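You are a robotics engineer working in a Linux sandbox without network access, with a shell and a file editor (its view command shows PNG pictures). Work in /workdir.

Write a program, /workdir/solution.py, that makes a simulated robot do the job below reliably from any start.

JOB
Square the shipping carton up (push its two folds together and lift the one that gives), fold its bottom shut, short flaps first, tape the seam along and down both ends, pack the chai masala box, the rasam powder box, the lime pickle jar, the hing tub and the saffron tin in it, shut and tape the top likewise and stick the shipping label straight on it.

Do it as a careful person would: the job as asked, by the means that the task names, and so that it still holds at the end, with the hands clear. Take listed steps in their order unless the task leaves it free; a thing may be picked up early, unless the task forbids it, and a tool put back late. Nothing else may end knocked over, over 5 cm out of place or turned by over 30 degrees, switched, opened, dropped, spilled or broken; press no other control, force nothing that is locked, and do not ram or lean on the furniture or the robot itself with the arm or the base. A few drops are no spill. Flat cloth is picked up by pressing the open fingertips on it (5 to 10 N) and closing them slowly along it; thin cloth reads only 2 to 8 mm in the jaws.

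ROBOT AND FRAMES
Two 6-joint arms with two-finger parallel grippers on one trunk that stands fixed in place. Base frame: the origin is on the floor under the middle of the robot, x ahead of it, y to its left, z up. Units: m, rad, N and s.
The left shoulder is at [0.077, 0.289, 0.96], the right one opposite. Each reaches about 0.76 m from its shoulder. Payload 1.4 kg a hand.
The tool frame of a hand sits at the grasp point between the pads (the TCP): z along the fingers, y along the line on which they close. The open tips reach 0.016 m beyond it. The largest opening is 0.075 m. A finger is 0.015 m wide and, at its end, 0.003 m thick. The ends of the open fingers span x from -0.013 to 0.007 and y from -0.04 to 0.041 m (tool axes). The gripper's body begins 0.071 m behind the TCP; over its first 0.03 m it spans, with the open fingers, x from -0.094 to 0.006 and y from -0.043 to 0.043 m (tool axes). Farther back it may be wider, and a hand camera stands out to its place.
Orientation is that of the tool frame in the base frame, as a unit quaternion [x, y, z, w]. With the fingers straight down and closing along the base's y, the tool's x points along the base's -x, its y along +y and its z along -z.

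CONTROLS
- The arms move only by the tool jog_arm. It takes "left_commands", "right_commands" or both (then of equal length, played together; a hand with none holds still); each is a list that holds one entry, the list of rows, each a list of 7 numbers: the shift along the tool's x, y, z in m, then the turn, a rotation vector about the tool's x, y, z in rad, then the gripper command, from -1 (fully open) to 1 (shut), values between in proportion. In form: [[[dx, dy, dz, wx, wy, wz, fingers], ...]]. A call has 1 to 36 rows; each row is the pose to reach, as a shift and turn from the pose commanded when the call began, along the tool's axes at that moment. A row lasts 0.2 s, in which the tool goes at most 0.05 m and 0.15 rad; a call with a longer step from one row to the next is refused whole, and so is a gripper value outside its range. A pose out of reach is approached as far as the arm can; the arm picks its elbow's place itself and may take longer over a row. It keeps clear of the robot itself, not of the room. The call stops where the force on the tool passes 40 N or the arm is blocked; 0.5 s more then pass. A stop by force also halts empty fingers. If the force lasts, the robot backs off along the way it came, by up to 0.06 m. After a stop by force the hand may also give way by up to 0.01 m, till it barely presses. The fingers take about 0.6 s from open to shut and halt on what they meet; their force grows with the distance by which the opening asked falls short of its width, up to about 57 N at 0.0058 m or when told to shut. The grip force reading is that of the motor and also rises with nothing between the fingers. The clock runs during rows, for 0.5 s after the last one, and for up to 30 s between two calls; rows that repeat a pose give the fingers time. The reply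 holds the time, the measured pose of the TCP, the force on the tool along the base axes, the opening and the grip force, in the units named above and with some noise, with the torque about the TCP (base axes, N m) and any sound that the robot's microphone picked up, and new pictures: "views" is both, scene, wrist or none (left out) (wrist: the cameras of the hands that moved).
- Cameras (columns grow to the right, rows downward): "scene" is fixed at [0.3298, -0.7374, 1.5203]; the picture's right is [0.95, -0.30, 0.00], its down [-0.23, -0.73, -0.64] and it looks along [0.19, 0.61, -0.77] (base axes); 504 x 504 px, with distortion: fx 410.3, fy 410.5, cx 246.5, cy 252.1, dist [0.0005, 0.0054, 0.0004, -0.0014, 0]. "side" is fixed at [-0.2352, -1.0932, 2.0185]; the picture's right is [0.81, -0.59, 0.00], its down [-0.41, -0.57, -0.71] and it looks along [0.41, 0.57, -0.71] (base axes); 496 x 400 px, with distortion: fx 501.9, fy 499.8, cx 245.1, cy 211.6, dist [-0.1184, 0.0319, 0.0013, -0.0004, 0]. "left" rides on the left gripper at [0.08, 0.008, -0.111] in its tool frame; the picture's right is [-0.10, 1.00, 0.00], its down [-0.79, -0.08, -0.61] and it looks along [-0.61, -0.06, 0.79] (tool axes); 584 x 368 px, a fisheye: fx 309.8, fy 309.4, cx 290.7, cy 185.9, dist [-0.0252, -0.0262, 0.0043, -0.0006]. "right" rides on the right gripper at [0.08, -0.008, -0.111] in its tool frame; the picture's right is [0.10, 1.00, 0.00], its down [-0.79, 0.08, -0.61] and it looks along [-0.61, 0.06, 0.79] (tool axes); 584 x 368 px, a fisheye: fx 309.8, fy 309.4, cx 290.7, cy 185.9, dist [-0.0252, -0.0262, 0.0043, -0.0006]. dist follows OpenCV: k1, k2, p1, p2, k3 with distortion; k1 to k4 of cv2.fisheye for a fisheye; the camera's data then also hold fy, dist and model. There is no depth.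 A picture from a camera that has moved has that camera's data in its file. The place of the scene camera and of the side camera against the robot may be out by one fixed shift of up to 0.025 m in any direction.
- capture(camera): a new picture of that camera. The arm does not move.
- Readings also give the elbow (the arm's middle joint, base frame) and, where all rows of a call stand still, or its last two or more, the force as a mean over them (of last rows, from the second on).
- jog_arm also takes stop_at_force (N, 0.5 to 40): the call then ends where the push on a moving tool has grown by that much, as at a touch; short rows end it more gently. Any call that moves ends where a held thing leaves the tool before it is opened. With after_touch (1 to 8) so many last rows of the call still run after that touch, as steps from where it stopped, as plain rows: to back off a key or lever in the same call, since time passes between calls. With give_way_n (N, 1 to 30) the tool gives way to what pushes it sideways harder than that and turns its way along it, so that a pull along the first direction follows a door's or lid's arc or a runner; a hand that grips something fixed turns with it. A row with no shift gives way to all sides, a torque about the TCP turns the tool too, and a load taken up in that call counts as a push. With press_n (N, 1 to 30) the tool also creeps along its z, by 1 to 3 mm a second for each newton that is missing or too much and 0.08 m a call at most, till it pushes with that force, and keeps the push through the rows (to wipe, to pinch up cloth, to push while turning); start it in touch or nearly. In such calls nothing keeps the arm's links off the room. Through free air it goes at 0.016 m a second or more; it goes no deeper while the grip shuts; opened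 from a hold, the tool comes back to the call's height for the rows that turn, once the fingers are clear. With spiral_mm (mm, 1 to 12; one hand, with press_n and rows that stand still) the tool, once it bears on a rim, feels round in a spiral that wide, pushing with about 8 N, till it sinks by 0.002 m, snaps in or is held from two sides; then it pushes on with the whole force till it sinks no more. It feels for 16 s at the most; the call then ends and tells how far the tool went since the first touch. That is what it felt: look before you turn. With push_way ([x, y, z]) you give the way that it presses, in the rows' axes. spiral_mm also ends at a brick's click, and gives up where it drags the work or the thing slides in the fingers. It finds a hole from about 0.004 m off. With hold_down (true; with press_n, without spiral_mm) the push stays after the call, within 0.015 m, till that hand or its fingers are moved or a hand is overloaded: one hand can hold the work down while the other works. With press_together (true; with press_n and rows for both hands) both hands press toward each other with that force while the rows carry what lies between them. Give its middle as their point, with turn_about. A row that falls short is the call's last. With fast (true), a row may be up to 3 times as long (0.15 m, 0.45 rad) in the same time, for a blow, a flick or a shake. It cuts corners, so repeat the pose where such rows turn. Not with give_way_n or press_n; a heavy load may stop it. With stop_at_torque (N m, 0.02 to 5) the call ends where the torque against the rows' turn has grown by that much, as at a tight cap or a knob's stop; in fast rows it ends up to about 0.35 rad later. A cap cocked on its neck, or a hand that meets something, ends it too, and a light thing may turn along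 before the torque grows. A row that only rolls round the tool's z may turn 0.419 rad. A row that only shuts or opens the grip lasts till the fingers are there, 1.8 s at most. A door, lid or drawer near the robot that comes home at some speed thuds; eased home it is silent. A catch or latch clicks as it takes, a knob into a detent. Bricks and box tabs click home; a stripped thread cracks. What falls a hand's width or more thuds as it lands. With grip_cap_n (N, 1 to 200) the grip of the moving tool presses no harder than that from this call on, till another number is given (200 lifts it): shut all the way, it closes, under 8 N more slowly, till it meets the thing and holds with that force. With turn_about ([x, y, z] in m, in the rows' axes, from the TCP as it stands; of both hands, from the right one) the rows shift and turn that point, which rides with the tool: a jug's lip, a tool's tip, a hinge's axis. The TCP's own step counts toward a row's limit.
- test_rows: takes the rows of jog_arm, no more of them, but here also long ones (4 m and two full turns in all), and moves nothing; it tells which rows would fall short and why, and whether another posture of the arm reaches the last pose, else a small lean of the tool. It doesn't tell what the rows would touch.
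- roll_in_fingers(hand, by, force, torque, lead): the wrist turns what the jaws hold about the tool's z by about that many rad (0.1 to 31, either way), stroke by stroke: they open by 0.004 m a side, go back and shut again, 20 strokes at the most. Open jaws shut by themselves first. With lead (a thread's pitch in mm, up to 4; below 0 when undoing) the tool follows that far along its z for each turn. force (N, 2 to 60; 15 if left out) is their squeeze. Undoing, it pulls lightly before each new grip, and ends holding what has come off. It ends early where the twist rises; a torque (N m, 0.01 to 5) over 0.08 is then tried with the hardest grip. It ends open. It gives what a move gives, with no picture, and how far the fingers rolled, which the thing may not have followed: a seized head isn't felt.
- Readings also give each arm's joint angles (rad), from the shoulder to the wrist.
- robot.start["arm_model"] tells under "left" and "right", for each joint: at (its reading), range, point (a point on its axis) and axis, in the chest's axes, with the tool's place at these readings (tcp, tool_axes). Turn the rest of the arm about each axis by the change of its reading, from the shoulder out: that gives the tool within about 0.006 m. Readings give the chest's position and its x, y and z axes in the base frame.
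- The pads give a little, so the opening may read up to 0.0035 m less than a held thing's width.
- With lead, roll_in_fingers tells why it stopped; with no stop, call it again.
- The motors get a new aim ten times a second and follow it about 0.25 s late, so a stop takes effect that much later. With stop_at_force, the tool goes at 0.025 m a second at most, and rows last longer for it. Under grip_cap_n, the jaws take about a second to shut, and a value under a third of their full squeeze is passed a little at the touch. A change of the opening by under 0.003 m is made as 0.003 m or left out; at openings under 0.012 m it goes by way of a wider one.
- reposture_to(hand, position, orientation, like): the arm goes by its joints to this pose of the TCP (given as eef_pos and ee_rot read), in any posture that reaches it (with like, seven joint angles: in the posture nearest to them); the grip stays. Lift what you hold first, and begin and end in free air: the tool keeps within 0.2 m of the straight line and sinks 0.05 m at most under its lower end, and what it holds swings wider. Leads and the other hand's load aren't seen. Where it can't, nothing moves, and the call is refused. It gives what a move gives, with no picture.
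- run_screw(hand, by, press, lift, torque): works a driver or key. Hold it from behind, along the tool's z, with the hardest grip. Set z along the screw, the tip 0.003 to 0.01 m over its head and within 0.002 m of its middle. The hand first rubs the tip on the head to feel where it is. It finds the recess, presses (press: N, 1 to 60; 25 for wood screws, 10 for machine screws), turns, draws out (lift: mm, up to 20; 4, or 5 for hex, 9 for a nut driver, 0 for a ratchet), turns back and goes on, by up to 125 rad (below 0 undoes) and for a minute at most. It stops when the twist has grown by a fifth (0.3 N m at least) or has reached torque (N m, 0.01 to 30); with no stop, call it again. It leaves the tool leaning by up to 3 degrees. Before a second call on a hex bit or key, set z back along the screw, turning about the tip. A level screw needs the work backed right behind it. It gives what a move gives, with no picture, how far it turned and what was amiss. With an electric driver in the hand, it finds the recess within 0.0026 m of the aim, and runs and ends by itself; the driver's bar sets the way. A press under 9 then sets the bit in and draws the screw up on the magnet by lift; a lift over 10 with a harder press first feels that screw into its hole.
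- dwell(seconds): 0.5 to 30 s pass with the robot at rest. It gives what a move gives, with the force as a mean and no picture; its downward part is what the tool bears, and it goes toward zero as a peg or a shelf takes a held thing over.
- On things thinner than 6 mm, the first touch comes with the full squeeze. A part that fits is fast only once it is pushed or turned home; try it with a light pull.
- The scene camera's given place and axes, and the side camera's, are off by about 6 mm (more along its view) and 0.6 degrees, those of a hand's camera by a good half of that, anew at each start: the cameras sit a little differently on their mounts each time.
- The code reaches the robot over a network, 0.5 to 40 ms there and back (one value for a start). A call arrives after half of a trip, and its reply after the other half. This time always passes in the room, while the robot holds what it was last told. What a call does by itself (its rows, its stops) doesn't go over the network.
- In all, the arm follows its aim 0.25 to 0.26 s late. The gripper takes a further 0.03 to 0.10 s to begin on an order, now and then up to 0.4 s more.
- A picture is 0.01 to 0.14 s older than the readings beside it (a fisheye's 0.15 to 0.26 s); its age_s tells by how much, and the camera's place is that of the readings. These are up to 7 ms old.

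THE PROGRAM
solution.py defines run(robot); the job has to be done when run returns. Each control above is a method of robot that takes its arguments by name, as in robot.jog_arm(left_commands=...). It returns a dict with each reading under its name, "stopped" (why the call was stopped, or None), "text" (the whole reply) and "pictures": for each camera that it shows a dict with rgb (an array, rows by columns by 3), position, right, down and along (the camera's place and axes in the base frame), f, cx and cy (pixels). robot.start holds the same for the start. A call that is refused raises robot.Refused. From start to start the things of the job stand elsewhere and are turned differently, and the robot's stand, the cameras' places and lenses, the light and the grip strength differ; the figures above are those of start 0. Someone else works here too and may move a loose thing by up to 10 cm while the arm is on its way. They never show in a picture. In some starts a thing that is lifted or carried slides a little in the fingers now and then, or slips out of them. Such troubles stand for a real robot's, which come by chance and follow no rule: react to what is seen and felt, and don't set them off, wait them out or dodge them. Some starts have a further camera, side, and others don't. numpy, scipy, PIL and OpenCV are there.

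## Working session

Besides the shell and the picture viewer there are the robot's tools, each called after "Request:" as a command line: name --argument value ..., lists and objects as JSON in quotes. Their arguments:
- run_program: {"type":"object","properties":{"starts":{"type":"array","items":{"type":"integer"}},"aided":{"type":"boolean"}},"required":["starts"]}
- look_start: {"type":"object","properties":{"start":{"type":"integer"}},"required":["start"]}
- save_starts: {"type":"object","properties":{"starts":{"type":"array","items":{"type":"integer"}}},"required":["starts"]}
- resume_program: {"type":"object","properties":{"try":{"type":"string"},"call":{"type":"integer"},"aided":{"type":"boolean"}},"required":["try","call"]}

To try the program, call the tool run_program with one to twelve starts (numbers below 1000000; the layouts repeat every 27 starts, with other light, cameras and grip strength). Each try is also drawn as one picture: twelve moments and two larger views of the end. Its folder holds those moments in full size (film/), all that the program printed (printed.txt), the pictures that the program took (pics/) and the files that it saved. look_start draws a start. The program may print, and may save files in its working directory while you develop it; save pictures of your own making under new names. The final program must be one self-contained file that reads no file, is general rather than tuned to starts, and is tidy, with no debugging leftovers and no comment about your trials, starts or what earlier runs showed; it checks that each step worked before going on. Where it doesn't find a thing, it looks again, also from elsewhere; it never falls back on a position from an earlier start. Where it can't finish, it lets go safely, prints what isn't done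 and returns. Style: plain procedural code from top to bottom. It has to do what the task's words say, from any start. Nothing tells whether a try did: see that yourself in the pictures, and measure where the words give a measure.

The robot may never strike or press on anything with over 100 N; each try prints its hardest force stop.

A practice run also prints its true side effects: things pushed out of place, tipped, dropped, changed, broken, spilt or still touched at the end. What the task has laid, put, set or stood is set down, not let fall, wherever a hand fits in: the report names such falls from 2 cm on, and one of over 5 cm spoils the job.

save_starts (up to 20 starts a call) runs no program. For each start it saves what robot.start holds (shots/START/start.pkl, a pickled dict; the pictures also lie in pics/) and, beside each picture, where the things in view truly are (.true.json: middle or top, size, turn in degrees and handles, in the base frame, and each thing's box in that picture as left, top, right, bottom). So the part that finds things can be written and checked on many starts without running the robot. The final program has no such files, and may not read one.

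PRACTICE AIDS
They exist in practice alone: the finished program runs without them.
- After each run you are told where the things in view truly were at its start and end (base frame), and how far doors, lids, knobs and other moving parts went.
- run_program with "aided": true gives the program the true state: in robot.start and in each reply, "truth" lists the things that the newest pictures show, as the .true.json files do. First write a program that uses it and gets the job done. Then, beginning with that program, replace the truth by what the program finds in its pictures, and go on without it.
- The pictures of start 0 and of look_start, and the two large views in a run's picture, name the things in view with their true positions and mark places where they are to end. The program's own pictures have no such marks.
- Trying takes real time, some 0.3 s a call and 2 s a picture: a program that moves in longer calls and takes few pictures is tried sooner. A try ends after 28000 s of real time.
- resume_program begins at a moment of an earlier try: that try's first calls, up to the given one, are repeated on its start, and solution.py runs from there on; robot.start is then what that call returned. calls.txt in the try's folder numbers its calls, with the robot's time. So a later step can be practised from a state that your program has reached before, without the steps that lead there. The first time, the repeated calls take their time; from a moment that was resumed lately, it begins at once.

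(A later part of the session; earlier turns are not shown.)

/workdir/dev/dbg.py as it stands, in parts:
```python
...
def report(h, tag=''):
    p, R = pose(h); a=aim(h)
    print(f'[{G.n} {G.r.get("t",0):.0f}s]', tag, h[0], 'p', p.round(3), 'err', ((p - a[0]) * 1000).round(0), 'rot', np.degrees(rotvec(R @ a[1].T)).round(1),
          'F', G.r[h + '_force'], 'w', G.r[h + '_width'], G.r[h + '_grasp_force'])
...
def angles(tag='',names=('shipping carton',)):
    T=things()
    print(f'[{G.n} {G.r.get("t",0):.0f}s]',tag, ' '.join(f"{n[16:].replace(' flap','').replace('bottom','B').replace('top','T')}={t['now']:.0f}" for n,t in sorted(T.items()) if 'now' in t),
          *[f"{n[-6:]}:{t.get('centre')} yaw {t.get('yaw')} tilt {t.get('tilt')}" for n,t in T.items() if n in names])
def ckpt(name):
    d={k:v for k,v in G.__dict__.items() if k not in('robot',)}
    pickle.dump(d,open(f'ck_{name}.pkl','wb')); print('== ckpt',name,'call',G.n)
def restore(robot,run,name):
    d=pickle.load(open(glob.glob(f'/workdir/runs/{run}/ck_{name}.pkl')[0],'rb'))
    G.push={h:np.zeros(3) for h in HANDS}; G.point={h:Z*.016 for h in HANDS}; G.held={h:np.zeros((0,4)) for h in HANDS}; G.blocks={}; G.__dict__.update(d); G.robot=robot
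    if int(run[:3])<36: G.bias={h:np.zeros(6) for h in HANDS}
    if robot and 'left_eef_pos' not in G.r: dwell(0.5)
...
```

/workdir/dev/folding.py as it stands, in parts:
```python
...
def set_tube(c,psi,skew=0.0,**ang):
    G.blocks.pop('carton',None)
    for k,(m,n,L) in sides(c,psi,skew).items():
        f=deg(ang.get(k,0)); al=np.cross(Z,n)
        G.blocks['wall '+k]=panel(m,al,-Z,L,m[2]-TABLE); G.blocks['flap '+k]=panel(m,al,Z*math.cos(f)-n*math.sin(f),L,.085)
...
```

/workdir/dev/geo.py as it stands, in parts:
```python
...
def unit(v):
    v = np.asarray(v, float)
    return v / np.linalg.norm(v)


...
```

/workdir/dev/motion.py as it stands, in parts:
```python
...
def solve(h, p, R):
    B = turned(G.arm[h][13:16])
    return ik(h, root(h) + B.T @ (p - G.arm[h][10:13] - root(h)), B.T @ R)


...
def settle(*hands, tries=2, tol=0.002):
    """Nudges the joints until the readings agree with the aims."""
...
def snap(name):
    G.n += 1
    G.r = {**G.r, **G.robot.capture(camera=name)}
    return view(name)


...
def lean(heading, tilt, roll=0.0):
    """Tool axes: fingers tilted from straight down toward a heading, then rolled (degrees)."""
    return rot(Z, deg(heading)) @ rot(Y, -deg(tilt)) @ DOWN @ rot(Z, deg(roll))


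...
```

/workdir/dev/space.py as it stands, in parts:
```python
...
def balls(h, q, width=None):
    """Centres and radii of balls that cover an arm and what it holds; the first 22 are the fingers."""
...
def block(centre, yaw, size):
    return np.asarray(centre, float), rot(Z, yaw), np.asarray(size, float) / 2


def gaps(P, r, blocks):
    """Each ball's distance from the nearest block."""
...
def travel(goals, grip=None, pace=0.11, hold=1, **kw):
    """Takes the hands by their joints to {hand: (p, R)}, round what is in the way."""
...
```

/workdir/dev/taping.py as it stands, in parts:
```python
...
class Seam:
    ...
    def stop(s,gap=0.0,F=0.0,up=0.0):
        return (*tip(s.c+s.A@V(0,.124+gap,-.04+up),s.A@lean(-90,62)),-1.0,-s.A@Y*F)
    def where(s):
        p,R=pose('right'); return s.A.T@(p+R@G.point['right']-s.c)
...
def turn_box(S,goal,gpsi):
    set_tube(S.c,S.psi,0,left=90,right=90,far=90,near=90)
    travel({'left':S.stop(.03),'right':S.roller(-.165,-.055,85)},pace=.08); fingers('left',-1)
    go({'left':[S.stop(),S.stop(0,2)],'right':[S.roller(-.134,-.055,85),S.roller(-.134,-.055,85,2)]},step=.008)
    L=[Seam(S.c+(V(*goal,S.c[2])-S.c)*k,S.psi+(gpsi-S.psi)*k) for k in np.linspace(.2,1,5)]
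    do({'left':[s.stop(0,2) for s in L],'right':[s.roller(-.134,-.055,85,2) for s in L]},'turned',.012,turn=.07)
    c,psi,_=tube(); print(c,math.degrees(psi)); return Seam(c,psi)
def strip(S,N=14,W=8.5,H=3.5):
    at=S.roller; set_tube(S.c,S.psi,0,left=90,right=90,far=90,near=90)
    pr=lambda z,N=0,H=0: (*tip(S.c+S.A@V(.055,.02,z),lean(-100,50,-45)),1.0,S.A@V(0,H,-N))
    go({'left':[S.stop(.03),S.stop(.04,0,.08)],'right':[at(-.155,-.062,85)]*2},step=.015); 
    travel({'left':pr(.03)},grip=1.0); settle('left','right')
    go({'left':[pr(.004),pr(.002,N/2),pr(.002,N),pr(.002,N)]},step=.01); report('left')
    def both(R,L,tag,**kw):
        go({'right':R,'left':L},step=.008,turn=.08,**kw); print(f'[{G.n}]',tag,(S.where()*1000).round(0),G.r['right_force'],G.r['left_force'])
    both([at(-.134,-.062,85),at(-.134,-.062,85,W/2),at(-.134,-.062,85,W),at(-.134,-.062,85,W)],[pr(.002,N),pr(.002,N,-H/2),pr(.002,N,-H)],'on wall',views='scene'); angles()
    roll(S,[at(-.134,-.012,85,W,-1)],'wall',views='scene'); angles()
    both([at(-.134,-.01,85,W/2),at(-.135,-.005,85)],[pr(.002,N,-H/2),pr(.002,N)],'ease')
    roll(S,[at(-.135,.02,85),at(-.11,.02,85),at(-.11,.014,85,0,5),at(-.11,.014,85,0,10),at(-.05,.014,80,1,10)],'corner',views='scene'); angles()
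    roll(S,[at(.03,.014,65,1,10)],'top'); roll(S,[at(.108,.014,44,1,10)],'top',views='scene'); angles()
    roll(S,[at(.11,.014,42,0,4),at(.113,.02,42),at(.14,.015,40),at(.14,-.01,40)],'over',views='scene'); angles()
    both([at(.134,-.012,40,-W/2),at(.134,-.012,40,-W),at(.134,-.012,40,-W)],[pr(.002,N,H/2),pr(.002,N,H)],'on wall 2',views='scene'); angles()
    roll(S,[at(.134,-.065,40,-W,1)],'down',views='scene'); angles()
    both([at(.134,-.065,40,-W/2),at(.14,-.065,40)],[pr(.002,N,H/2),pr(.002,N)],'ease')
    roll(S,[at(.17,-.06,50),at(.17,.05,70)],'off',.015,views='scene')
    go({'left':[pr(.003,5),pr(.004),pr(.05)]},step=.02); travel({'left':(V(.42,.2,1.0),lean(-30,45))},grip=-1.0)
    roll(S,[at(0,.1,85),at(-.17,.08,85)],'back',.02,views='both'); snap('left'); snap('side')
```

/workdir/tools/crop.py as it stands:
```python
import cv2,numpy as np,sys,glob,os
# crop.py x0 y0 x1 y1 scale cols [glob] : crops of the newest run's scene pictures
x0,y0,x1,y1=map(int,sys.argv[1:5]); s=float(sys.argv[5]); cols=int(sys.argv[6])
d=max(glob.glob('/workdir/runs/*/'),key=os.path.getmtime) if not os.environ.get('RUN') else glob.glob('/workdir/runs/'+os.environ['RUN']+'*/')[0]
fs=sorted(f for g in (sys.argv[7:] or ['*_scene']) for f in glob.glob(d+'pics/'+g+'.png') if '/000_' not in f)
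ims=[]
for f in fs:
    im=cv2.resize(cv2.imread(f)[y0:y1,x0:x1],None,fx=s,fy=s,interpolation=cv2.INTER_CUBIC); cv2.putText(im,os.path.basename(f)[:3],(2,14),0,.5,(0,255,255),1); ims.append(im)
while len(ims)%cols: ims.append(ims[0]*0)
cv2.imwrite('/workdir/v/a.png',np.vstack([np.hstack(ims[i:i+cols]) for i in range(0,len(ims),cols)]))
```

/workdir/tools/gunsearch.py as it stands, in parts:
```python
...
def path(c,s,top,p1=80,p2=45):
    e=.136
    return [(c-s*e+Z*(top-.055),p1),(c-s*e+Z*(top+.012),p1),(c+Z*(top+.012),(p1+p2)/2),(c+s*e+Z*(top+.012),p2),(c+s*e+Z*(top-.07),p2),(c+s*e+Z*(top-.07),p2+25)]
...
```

View /workdir/v/a.png

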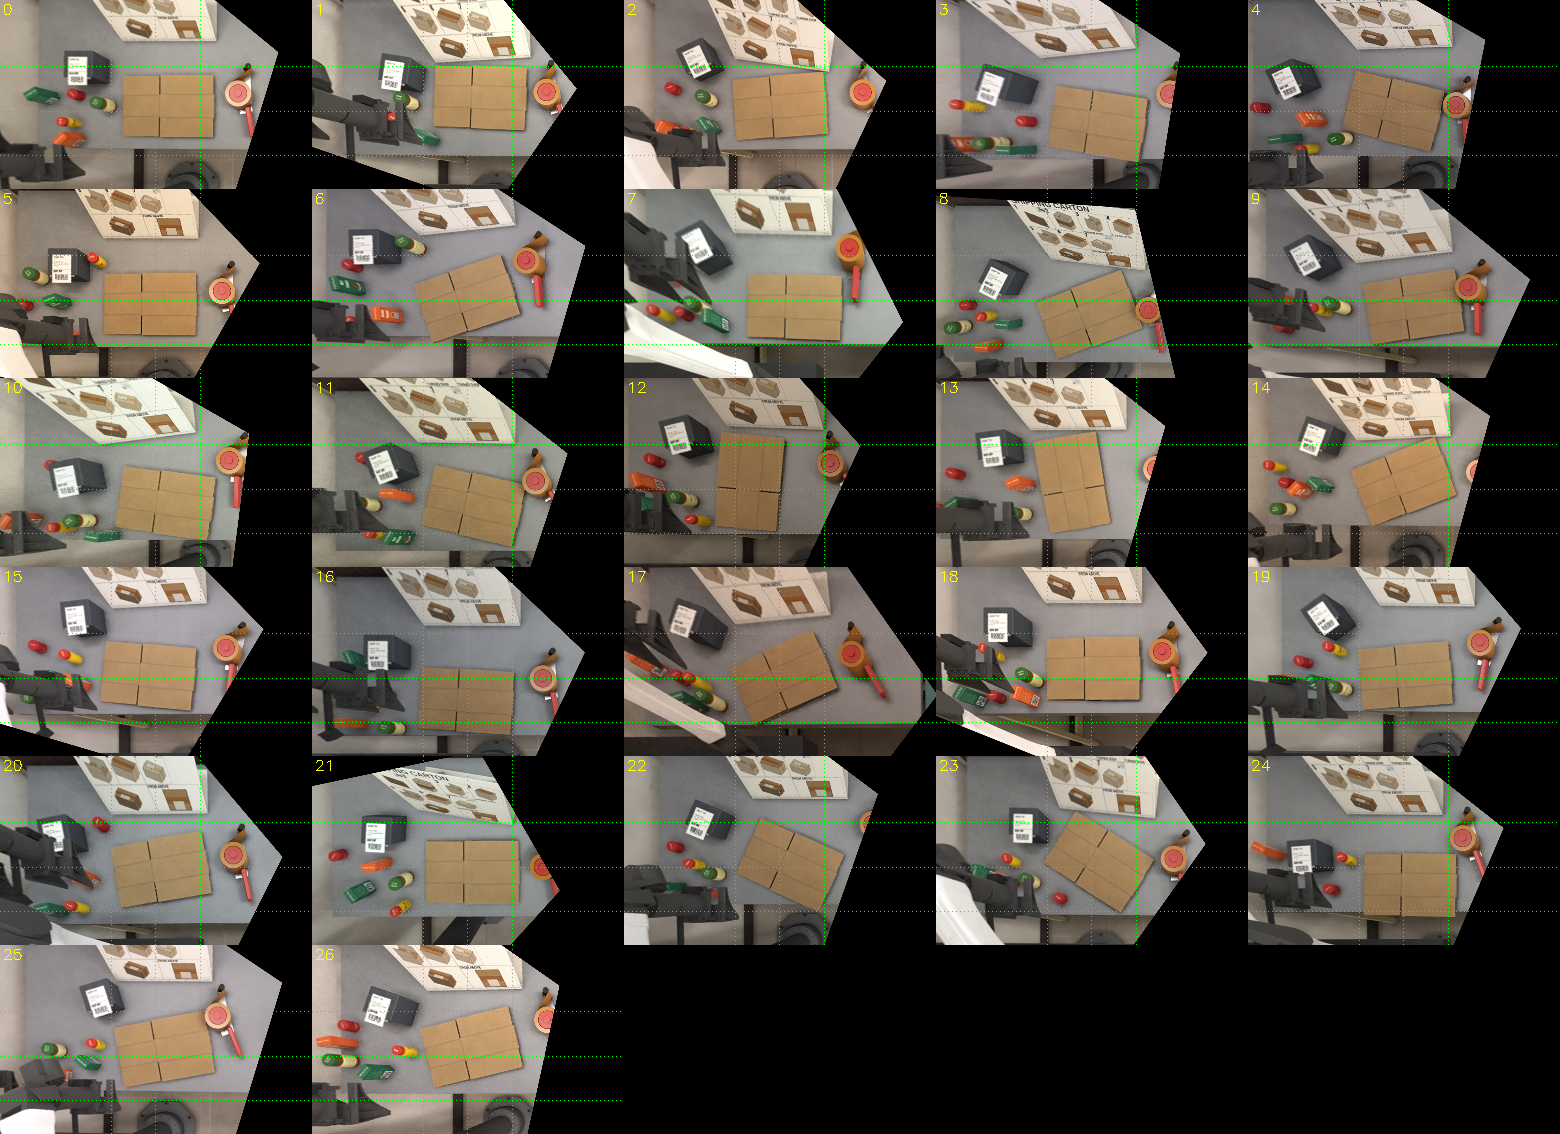

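```bash
cd /workdir; cat > tools/s1.py <<'E'
import sys,pickle; sys.path.insert(0,'/workdir/dev')
from taping import *
restore(None,'056_start5','turned'); 
for k in list(G.blocks):
    if k not in('table','wall','stand'): G.blocks.pop(k)
G.arm={h:ARM_MEAN.copy() for h in HANDS}
G.grip['right']=.4; G.grip['left']=1
PATH=((-.134,-.055,85),(-.134,.01,85),(-.06,.014,80),(0,.014,70),(.06,.014,60),(.12,.014,42),(.134,0,40),(.134,-.055,40))
for psi in (50,65,80,95):
  for cx,cy in ((.44,-.13),(.42,-.1),(.42,-.05),(.46,-.1)):
    A=rot(Z,deg(psi)); s=A@Y
    for top in (.927,.843):
        c=V(cx,cy,top)
        S=[solve('right',*on(gun(c+A@V(0,u,z),s,ps),G.g)) for u,z,ps in PATH]
        m=[round(x[1],2) for x in S]
        if min(m)<0: print(psi,cx,cy,top,m); continue
        B=[balls('right',q) for q,_ in S[-3:]]; mate=(np.vstack([b[0] for b in B]),np.concatenate([b[1] for b in B]))
        res=[]
        box=block(V(cx,cy,(top+.74)/2),deg(psi),(.17,.24,top-.74))
        for v in (.02,.045):
          for hd in range(-90,1,15):
            for a in (45,60,75,90):
              for roll in (0,-90,-45,45,90):
                p,R=tip(c+A@V(v,-.127,-.035),lean(hd,a,roll)); q,ml=solve('left',p,R)
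                if ml<.1: continue
                P,r=balls('left',q); D=(np.linalg.norm(P[:,None]-mate[0],axis=2)-r[:,None]-mate[1]).min()
                g=gaps(P,r,[box]); tipi=[0,1,11,12]
                low=min(np.delete(g,tipi).min(),gaps(P,r,G.blocks.values()).min())
                res.append((round(min(D,.03,low*3),3),round(D,3),round(low,3),round(ml,2),v,hd,a,roll))
        print(psi,cx,cy,top,min(m),*sorted(res)[::-1][:2])
E
python3 tools/s1.py | sed 's/np.float64//g'
```

```text
50 0.44 -0.13 0.927 0.6 ((-0.047), (0.061), (-0.016), (0.49), 0.045, -90, 90, 0) ((-0.051), (0.054), (-0.017), 0.26, 0.045, -90, 75, 0)
50 0.44 -0.13 0.843 0.6 ((-0.051), (0.053), (-0.017), 0.32, 0.045, -90, 75, 0) ((-0.052), (0.023), (-0.017), 0.52, 0.045, -45, 45, -90)
50 0.42 -0.1 0.927 0.55 ((-0.043), (0.005), (-0.014), 0.37, 0.045, -75, 45, 45) ((-0.043), (-0.009), (-0.014), 0.38, 0.02, -75, 45, 45)
50 0.42 -0.1 0.843 0.55 ((-0.043), (0.012), (-0.014), 0.63, 0.045, -75, 45, 45) ((-0.043), (0.001), (-0.014), 0.64, 0.02, -75, 45, 45)
50 0.42 -0.05 0.927 0.54 ((-0.043), (-0.011), (-0.014), (0.74), 0.045, -75, 45, 45) ((-0.043), (-0.022), (-0.014), 0.78, 0.02, -75, 45, 45)
50 0.42 -0.05 0.843 0.54 ((-0.041), (0.011), (-0.014), 0.39, 0.045, -75, 45, -45) ((-0.041), (0.004), (-0.014), 0.48, 0.02, -75, 45, -45)
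50 0.46 -0.1 0.927 0.65 ((-0.047), (0.042), (-0.016), (0.43), 0.045, -90, 90, 0) ((-0.052), (0.004), (-0.017), 0.33, 0.045, -45, 45, -90)
50 0.46 -0.1 0.843 0.65 ((-0.048), (-0.032), (-0.016), 0.16, 0.045, -15, 45, -45) ((-0.05), (-0.017), (-0.017), 0.27, 0.045, -60, 45, 45)
65 0.44 -0.13 0.927 [(0.64), -0.06, (0.68), (0.93), (1.04), (0.79), (0.72), (0.52)]
65 0.44 -0.13 0.843 0.27 ((-0.039), (0.132), (-0.013), 0.49, 0.045, -90, 75, 0) ((-0.042), (0.094), (-0.014), 0.31, 0.045, -75, 60, -90)
65 0.42 -0.1 0.927 0.41 ((-0.03), (0.135), (-0.01), (0.37), 0.045, -90, 90, -90) ((-0.03), (0.127), (-0.01), 0.39, 0.045, -90, 75, -90)
65 0.42 -0.1 0.843 0.39 ((-0.03), (0.135), (-0.01), 0.17, 0.045, -90, 90, -90) ((-0.03), (0.127), (-0.01), 0.3, 0.045, -90, 75, -90)
65 0.42 -0.05 0.927 0.45 ((-0.03), (0.112), (-0.01), (0.29), 0.045, -90, 90, -90) ((-0.03), (0.109), (-0.01), (0.39), 0.045, -90, 75, -90)
65 0.42 -0.05 0.843 0.58 ((-0.027), (0.07), (-0.009), 0.16, 0.045, -90, 45, 0) ((-0.027), (0.059), (-0.009), 0.17, 0.02, -90, 45, 0)
65 0.46 -0.1 0.927 [0.58, -0.18, (0.7), (0.97), (1.12), (0.85), (0.79), (0.6)]
65 0.46 -0.1 0.843 0.38 ((-0.039), (0.119), (-0.013), 0.38, 0.045, -90, 75, 0) ((-0.043), (0.045), (-0.014), 0.54, 0.045, -60, 45, 45)
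80 0.44 -0.13 0.927 [-0.16, -0.55, (0.3), (0.72), (0.92), (0.6), (0.56), (0.33)]
80 0.44 -0.13 0.843 [(0.53), -0.06, (0.6), (0.72), (0.68), (0.3), (0.21), (0.0)]
80 0.42 -0.1 0.927 [0.25, -0.36, (0.46), (0.8), (0.97), (0.68), (0.59), (0.37)]
80 0.42 -0.1 0.843 0.06 ((-0.012), (0.175), (-0.004), (0.31), 0.045, -90, 90, -90) ((-0.012), (0.167), (-0.004), (0.41), 0.045, -90, 75, -90)
80 0.42 -0.05 0.927 [0.28, -0.34, (0.57), (0.9), (1.07), (0.74), (0.67), (0.46)]
80 0.42 -0.05 0.843 0.2 ((-0.012), (0.173), (-0.004), (0.23), 0.045, -90, 90, -90) ((-0.012), (0.167), (-0.004), (0.34), 0.045, -90, 75, -90)
80 0.46 -0.1 0.927 [-0.3, -0.67, (0.32), (0.78), (1.0), (0.67), (0.58), (0.36)]
80 0.46 -0.1 0.843 [0.39, -0.2, (0.64), (0.78), (0.74), (0.33), (0.25), (0.05)]
95 0.44 -0.13 0.927 [-0.69, -1.05, (-0.31), (0.26), (0.51), (0.43), (0.27), (0.11)]
95 0.44 -0.13 0.843 [-0.3, -0.59, (0.18), (0.51), (0.54), (0.23), (0.02), (-0.22)]
95 0.42 -0.1 0.927 [-0.48, -0.85, (-0.21), (0.44), (0.65), (0.4), (0.28), (0.14)]
95 0.42 -0.1 0.843 [-0.09, -0.39, (0.38), (0.56), (0.65), (0.19), (0.05), (-0.17)]
95 0.42 -0.05 0.927 [-0.48, -0.84, (-0.04), (0.63), (0.82), (0.57), (0.5), (0.31)]
95 0.42 -0.05 0.843 [-0.08, -0.38, (0.56), (0.66), (0.75), (0.29), (0.2), (-0.02)]
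95 0.46 -0.1 0.927 [-0.84, -1.19, -0.34, (0.38), (0.61), (0.53), (0.4), (0.28)]
95 0.46 -0.1 0.843 [-0.46, -0.74, (0.21), (0.55), (0.61), (0.31), (0.21), (-0.01)]
```

```bash
cd /workdir; cat > tools/s1.py <<'E'
import sys,pickle; sys.path.insert(0,'/workdir/dev')
from taping import *
restore(None,'056_start5','turned'); 
for k in list(G.blocks):
    if k not in('table','wall','stand'): G.blocks.pop(k)
G.arm={h:ARM_MEAN.copy() for h in HANDS}
G.grip['right']=.4; G.grip['left']=1
PATH=((-.134,-.055,85),(-.134,-.01,80),(-.13,.02,72),(-.06,.014,70),(0,.014,65),(.06,.014,55),(.11,.014,42),(.134,0,40),(.134,-.055,40))
# hull points of shut fingers
HP=np.array([(x,s*y,z) for z,y,xs in ((.016,.003,(-.013,.007)),(-.008,.007,(-.023,.007)),(-.032,.014,(-.042,.007))) for x in xs for s in(-1,1)])
for psi in (45,55,65):
  for cx,cy in ((.45,-.14),(.44,-.1),(.42,-.1)):
    A=rot(Z,deg(psi)); s=A@Y
    for top in (.927,.843):
        c=V(cx,cy,top)
        S=[solve('right',*on(gun(c+A@V(0,u,z),s,ps),G.g)) for u,z,ps in PATH]
        m=[round(x[1],2) for x in S]
        if min(m)<0: print(psi,cx,cy,top,m); continue
        B=[balls('right',q) for q,_ in S[-3:]]; mate=(np.vstack([b[0] for b in B]),np.concatenate([b[1] for b in B]))
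        res=[]
        box=block(V(cx,cy,(top+.74)/2),deg(psi),(.17,.24,top-.74))
        for v in (.035,):
          for hd in range(-110,-39,10):
            for a in (40,50,60,70):
              for roll in (0,-30,-60,-90,30,60,90):
                R=lean(hd,a,roll); L=(HP@R.T@A)
                # lowest edge of the fingers seen along v
                best=None
                for i in range(4):
                    d=L[i]-L[i+4]; n=unit(V(0,-d[2],d[1])); n*=np.sign(-n[2])
                    if (L[:8]@n).max()<=L[i]@n+1e-4: best=(i,n,d)
                if best is None: continue
                i,n,d=best
                cp=L[i]-unit(d)*.022/np.linalg.norm(unit(d)[1:])
                p=c+A@(V(v,-.122,0)-cp); q,ml=solve('left',p,R)
                if ml<.25: continue
                P,r=balls('left',q); D=(np.linalg.norm(P[:,None]-mate[0],axis=2)-r[:,None]-mate[1]).min()
                g=gaps(P,r,[box]); low=min(g[22:].min(),gaps(P,r,G.blocks.values()).min()); fing=g[[7,8,9,10,18,19,20,21]].min()
                ang=math.degrees(math.atan2(n[1],-n[2]))
                res.append(tuple(float(round(x,3)) for x in (min(D-.01,.025,low*2,fing*3)*1000+ang,D,low,fing,ml,ang,hd,a,roll,P[22:,2].min())))
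        print(psi,cx,cy,top,min(m),*sorted(res)[::-1][:2])
E
python3 tools/s1.py | sed 's/np.float64//g'
```

```text
45 0.45 -0.14 0.927 0.58 (7.499, -0.003, 0.005, 0.011, 0.401, 20.61, -50.0, 60.0, -90.0, 0.952) (-6.23, -0.018, 0.007, 0.017, 0.277, 21.709, -40.0, 60.0, -60.0, 0.953)
45 0.45 -0.14 0.843 0.58 (6.877, -0.004, 0.005, 0.011, 0.537, 20.61, -50.0, 60.0, -90.0, 0.868) (4.383, -0.001, 0.002, 0.007, 0.41, 15.226, -90.0, 70.0, 60.0, 0.848)
45 0.44 -0.1 0.927 0.55 (7.099, -0.004, 0.005, 0.011, 0.608, 21.199, -60.0, 60.0, -90.0, 0.952) (6.826, -0.014, 0.019, 0.019, 0.418, 30.633, -50.0, 50.0, -90.0, 0.966)
45 0.44 -0.1 0.843 0.55 (16.531, 0.004, 0.005, 0.011, 0.377, 22.458, -70.0, 60.0, -90.0, 0.868) (16.38, -0.005, 0.019, 0.019, 0.343, 31.414, -60.0, 50.0, -90.0, 0.882)
45 0.42 -0.1 0.927 0.5 (18.304, 0.005, 0.026, 0.016, 0.274, 23.614, -90.0, 70.0, 0.0, 0.89) (18.11, 0.006, 0.005, 0.011, 0.516, 22.458, -70.0, 60.0, -90.0, 0.952)
45 0.42 -0.1 0.843 0.5 (23.547, 0.011, 0.005, 0.011, 0.639, 22.458, -70.0, 60.0, -90.0, 0.868) (22.815, 0.009, 0.026, 0.016, 0.497, 23.614, -90.0, 70.0, 0.0, 0.806)
55 0.45 -0.14 0.927 0.69 (43.532, 0.046, 0.016, 0.013, 0.255, 18.532, -80.0, 70.0, 30.0, 0.903) (42.345, 0.048, 0.01, 0.017, 0.255, 21.566, -70.0, 70.0, 0.0, 0.891)
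55 0.45 -0.14 0.843 0.48 (55.072, 0.034, 0.019, 0.019, 0.394, 30.633, -40.0, 50.0, -90.0, 0.882) (47.215, 0.03, 0.015, 0.015, 0.409, 27.436, -80.0, 60.0, 60.0, 0.867)
55 0.44 -0.1 0.927 0.65 (56.414, 0.04, 0.019, 0.019, 0.482, 31.414, -50.0, 50.0, -90.0, 0.966) (55.469, 0.034, 0.013, 0.013, 0.383, 31.733, -90.0, 60.0, 60.0, 0.95)
55 0.44 -0.1 0.843 0.64 (64.332, 0.034, 0.032, 0.026, 0.388, 40.646, -40.0, 40.0, -90.0, 0.895) (58.373, 0.037, 0.026, 0.023, 0.468, 33.373, -50.0, 50.0, -60.0, 0.888)
55 0.42 -0.1 0.927 0.59 (62.299, 0.032, 0.032, 0.026, 0.335, 40.646, -40.0, 40.0, -90.0, 0.979) (58.373, 0.035, 0.026, 0.023, 0.454, 33.373, -50.0, 50.0, -60.0, 0.972)
55 0.42 -0.1 0.843 0.59 (66.635, 0.037, 0.015, 0.03, 0.288, 41.635, -70.0, 50.0, 0.0, 0.853) (66.584, 0.049, 0.021, 0.013, 0.275, 41.584, -90.0, 50.0, 60.0, 0.878)
65 0.45 -0.14 0.927 0.49 (56.733, 0.062, 0.013, 0.013, 0.255, 31.733, -80.0, 60.0, 60.0, 0.95) (56.414, 0.069, 0.019, 0.019, 0.281, 31.414, -40.0, 50.0, -90.0, 0.966)
65 0.45 -0.14 0.843 0.24 (59.024, 0.034, 0.028, 0.023, 0.317, 35.313, -60.0, 50.0, 60.0, 0.887) (58.061, 0.087, 0.019, 0.018, 0.276, 33.061, -50.0, 50.0, -90.0, 0.882)
65 0.44 -0.1 0.927 0.6 (63.621, 0.041, 0.027, 0.022, 0.511, 38.621, -70.0, 50.0, 60.0, 0.97) (60.609, 0.067, 0.025, 0.023, 0.252, 35.609, -50.0, 50.0, -60.0, 0.971)
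65 0.44 -0.1 0.843 0.38 (66.635, 0.062, 0.015, 0.03, 0.365, 41.635, -60.0, 50.0, 0.0, 0.853) (66.584, 0.076, 0.021, 0.013, 0.417, 41.584, -80.0, 50.0, 60.0, 0.878)
65 0.42 -0.1 0.927 0.62 (66.635, 0.059, 0.015, 0.03, 0.283, 41.635, -60.0, 50.0, 0.0, 0.937) (66.584, 0.075, 0.021, 0.013, 0.436, 41.584, -80.0, 50.0, 60.0, 0.962)
65 0.42 -0.1 0.843 0.39 (73.889, 0.071, 0.033, 0.022, 0.293, 48.889, -80.0, 40.0, 60.0, 0.895) (72.721, 0.066, 0.032, 0.022, 0.531, 47.721, -70.0, 40.0, 60.0, 0.895)
```

```bash
cd /workdir; python3 - <<'E'
s=open('dev/taping.py').read()
s=s[:s.index('def strip(S')]
s=s.replace('''    def where(s):''','''    def vee(s,gap=0.0,k=0.0):
        R=s.A@lean(-90,45,-90); return s.c+s.A@V(0,.122,0)+R[:,2]*(.004-gap),R,-.07,s.A@V(0,-8,-6)*k
    def hook(s,gap=0.0,k=0.0):
        R=s.A@lean(-108,50,-90); return s.c+s.A@V(.04,-.122,gap)+R@V(.003,-.008,.008),R,1.0,s.A@V(0,6.5,-11)*k
    def where(s):''')
s+='''def strip(S,W=9):
    at=S.roller; set_tube(S.c,S.psi,0,left=90,right=90,far=90,near=90)
    go({'left':[S.stop(.03),S.stop(.04,0,.05)],'right':[at(-.155,-.06,85)]*2},step=.015); 
    travel({'left':S.vee(.04)},grip=-.07); settle('left','right')
    def both(R,L,tag,**kw):
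        go({'right':R,'left':L},step=.008,turn=.08,**kw); print(f'[{G.n}]',tag,(S.where()*1000).round(0),G.r['right_force'],G.r['left_force'])
    both([at(-.138,-.06,85),at(-.134,-.06,85,1)]+[at(-.134,-.06,85,W*k) for k in (.4,.7,1,1)],[S.vee(.004),S.vee(0,.15)]+[S.vee(0,k) for k in (.4,.7,1,1)],'on wall',views='scene'); angles()
    roll(S,[at(-.134,-.018,82,W,-1)],'wall',views='scene'); angles()
    both([at(-.134,-.016,82,W/2),at(-.136,-.012,80),at(-.14,-.008,80)],[S.vee(0,.5),S.vee(),S.vee(.002)],'ease')
    roll(S,[at(-.138,.024,74),at(-.10,.024,74),at(-.10,.014,74,0,5),at(-.10,.014,74,0,10),at(-.07,.014,72,1,10)],'corner',views='scene'); angles()
    go({'left':[S.vee(.03)]},step=.015); a=S.hook(.05)
    travel({'left':(S.c+S.A@V(.17,.05,.06),a[1])},grip=1.0)
    roll(S,[at(0,.014,65,1,10),at(.06,.014,55,1,10),at(.10,.014,44,1,10)],'top',views='scene'); angles()
    go({'left':[(a[0]+S.A@V(.06,0,0),a[1]),a,S.hook(.02)]},step=.02); settle('left'); G.point['left']=V(-.003,.008,-.008)
    go({'left':[S.hook(0),S.hook(0,.2)]},step=.008); report('left')
    roll(S,[at(.10,.014,42,0,4),at(.105,.024,42),at(.145,.02,40),at(.145,-.018,40)],'over',views='scene'); angles()
    both([at(.134,-.018,40,-W*k) for k in (.1,.4,.7,1,1)],[S.hook(0,k) for k in (.3,.5,.75,1,1)],'on wall 2',views='scene'); angles()
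    roll(S,[at(.134,-.062,40,-W,1)],'down',views='scene'); angles()
    both([at(.134,-.062,40,-W/2),at(.136,-.062,40),at(.145,-.062,40)],[S.hook(0,.5),S.hook(),S.hook(.004)],'ease'); G.point['left']=Z*.016
    go({'left':[S.hook(.03),(a[0]+S.A@V(.06,0,0),a[1])]},step=.02); travel({'left':(V(.42,.2,1.0),lean(-30,45))},grip=-1.0)
    roll(S,[at(.17,-.05,50),at(.17,.05,70)],'off',.015,views='scene')
    roll(S,[at(0,.06,70),at(-.15,.03,70)],'back',.02,views='both'); snap('left'); snap('side')
'''
open('dev/taping.py','w').write(s)
E
cat > solution.py <<'E'
import sys; sys.path.insert(0, '/workdir/dev')
from taping import *
def run(robot):
    restore(robot,'056_start5','tack'); S=Seam(*G.box)
    S=turn_box(S,(.44,-.11),deg(60)); G.box=(S.c,S.psi); ckpt('turned')
    strip(S); ckpt('taped')
E
```

```text
(no output)
```

Request:
resume_program --try "056_start5" --call 129 --aided true

```text
start 5: the program ran to its end; ended at 376 s after 31 calls; force stops 0; side effects: order gun is still touched; picture: runs/058_start5/film.png
truly, at the start (base frame, m): shipping carton middle [0.478, -0.105, 0.742], turned -90.0 degrees; chai masala box middle [0.479, 0.19, 0.777], turned -68.0 degrees; shipping carton inside top [0.433, -0.105, 0.828], turned -90.0 degrees; rasam powder box middle [0.333, 0.112, 0.777], turned 81.0 degrees; lime pickle jar middle [0.588, 0.282, 0.775], turned -138.0 degrees; hing tub middle [0.658, 0.027, 0.771], turned -71.0 degrees; saffron tin middle [0.469, 0.352, 0.758], turned 96.0 degrees; shipping label middle [0.603, 0.14, 0.815], turned -90.0 degrees; shipping carton left bottom flap middle [0.388, -0.07, 0.749], turned to 0.0 degrees (shut 90.0, open 0.0); shipping carton front bottom flap middle [0.384, -0.105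, 0.742], turned to 0.0 degrees (shut 90.0, open 0.0); shipping carton left wall middle [0.478, -0.07, 0.749], turned to 2.0 degrees (shut 90.0, open 0.0); shipping carton back bottom flap middle [0.384, -0.275, 0.752], turned to 0.0 degrees (shut 90.0, open 0.0); shipping carton right bottom flap middle [0.388, -0.31, 0.745], turned to -0.0 degrees (shut 90.0, open 0.0); shipping carton back wall middle [0.478, -0.275, 0.752], turned to 178.0 degrees (shut 90.0, open 0.0); label feeder middle [0.629, 0.14, 0.777], turned -90.0 degrees; shipping carton left top flap middle [0.568, -0.07, 0.749], turned to 0.0 degrees (shut 90.0, open 0.0)
truly, at the end (base frame, m): shipping carton middle [0.442, -0.231, 0.876], turned -20.0 degrees; chai masala box middle [0.479, 0.19, 0.777], turned -68.0 degrees; shipping carton inside top [0.472, -0.15, 0.921], turned -20.0 degrees; rasam powder box middle [0.322, 0.137, 0.777], turned 82.0 degrees; lime pickle jar middle [0.588, 0.282, 0.775], turned -138.0 degrees; hing tub middle [0.658, 0.027, 0.771], turned -71.0 degrees; saffron tin middle [0.469, 0.352, 0.758], turned 96.0 degrees; shipping label middle [0.603, 0.14, 0.815], turned -90.0 degrees; red tape gun middle [0.551, -0.193, 1.097], turned -47.0 degrees; shipping carton right bottom flap middle [0.546, -0.177, 0.923], turned to 89.9 degrees (shut 90.0, open 0.0); shipping carton back bottom flap middle [0.488, -0.109, 0.927], turned to 90.2 degrees (shut 90.0, open 0.0); shipping carton back wall middle [0.503, -0.069, 0.876], turned to 90.4 degrees (shut 90.0, open 0.0); shipping carton right wall middle [0.587, -0.192, 0.876], turned to 89.6 degrees (shut 90.0, open 0.0); shipping carton front bottom flap middle [0.457, -0.191, 0.927], turned to 90.2 degrees (shut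 90.0, open 0.0); shipping carton left bottom flap middle [0.399, -0.123, 0.923], turned to 89.9 degrees (shut 90.0, open 0.0); shipping carton right top flap middle [0.586, -0.192, 0.787], turned to 0.5 degrees (shut 90.0, open 0.0)
truly, parts that move: shipping carton left bottom flap turns from 90 (shut) to 0 (open) degrees: 0 at the start, 0 to 90 on the way, 89.9 at the end; shipping carton front bottom flap turns from 90 (shut) to 0 (open) degrees: 0 at the start, 0 to 90.3 on the way, 90.2 at the end; shipping carton left wall turns from 90 (shut) to 0 (open) degrees: 2 at the start, 2 to 89.6 on the way, 89.6 at the end; shipping carton back bottom flap turns from 90 (shut) to 0 (open) degrees: 0 at the start, 0 to 90.3 on the way, 90.2 at the end; shipping carton right bottom flap turns from 90 (shut) to 0 (open) degrees: -0 at the start, -0 to 90 on the way, 89.9 at the end; shipping carton back wall turns from 90 (shut) to 0 (open) degrees: 178 at the start, 90.4 to 178 on the way, 90.4 at the end; shipping carton left top flap turns from 90 (shut) to 0 (open) degrees: 0 at the start, 0 to 0 on the way, -0 at the end; shipping carton right wall turns from 90 (shut) to 0 (open) degrees: 89.5 at the start, 89.5 to 89.6 on the way, 89.6 at the end
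0.0219 59.6
[ 0.4345 -0.1005  0.927 ] 58.06931789628218
== ckpt turned call 135
[140] on wall [  -4. -137.  -56.] [8.9, -3.9, -4.9] [-12.2, 7.4, 7.0]
[140 330s]  back B=90 back wall=90 front B=90 front T=1 left B=90 left T=-0 left wall=90 right B=90 right wall=90 carton:[0.401, -0.186, 0.876] yaw -31.0 tilt 90
[141] wall [  -4. -133.  -12.] [8.3, -5.9, -7.8]
[141 332s]  back B=90 back T=-0 back wall=90 front B=90 front T=1 left B=90 left T=-0 left wall=90 right B=90 right wall=90 carton:[0.401, -0.186, 0.876] yaw -32.0 tilt 90
[142] ease [  -4. -148.   -3.] [-6.7, 0.5, -9.7] [0.0, -0.6, -0.9]
[143] corner [ -8. -66.  16.] [4.4, -1.5, 7.5]
[143 338s]  back B=90 back T=0 back wall=90 front B=90 front T=1 left B=90 left T=-0 left wall=90 right B=90 carton:[0.4, -0.186, 0.876] yaw -32.0 tilt 90
[146] top [-6. 92. 15.] [0.8, -1.4, 6.2]
[146 350s]  back B=90 back T=0 back wall=90 front B=90 left B=90 left wall=90 right B=90 carton:[0.4, -0.186, 0.876] yaw -32.0 tilt 90
   !! reach left 0 -0.004 [0.5  1.23 0.24 0.84 1.28 1.32] [ 0.5959 -0.0907  0.978 ]
[150 357s]  l p [ 0.567 -0.14   0.933] err [3. 1. 5.] rot [-1.2 -0.8  0.3] F [6.4, -3.3, 6.1] w 0.0 45.0
[151] over [  5. 143. -12.] [0.8, -0.2, -1.3]
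[151 360s]  back B=90 back T=0 back wall=90 front B=90 left B=90 right B=90 right T=0 right wall=90 carton:[0.4, -0.186, 0.876] yaw -32.0 tilt 90
   stopped: stopped in row 6 (left hand): the arm was blocked (hand on something outside); the commanded pose is now the measured one []
[152] on wall 2 [ -2. 121. -11.] [-0.3, 0.0, -2.5] [1.2, -0.3, 0.4]
[152 362s]  back B=90 back T=-0 back wall=90 front B=90 left B=90 right B=90 right T=0 right wall=90 carton:[0.4, -0.187, 0.876] yaw -32.0 tilt 90
[153] down [-40.  82. -53.] [-3.1, 1.0, -1.3]
[153 364s]  back B=90 back T=-0 back wall=90 front B=90 left B=90 left wall=90 right B=90 right T=0 right wall=90 carton:[0.439, -0.228, 0.876] yaw -21.0 tilt 90
[154] ease [ -3. 136. -61.] [2.2, -5.0, -6.3] [-9.5, 7.0, 0.7]
   !! reach left 1 -0.004 [0.5  1.23 0.24 0.84 1.28 1.32] [ 0.5959 -0.0907  0.978 ]
   stopped: None ['left hand out of reach, approached as far as the arm can: row 2 (row 2: the arm is stretched; short by 0.01 m and 0.017 rad)']
   note 156 ['left hand out of reach, approached as far as the arm can: row 2 (row 2: the arm is stretched; short by 0.01 m and 0.017 rad)']
   note 157 ['heard: snap']
[157] off [ -4. 166.  51.] [-2.1, -2.0, -8.4]
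[158] back [ -13. -146.   27.] [-6.3, 0.7, -10.8]
== ckpt taped call 160
```

```bash
cd /workdir; python3 tools/crop.py 80 90 400 380 1.25 4
```

```text
(no output)
```

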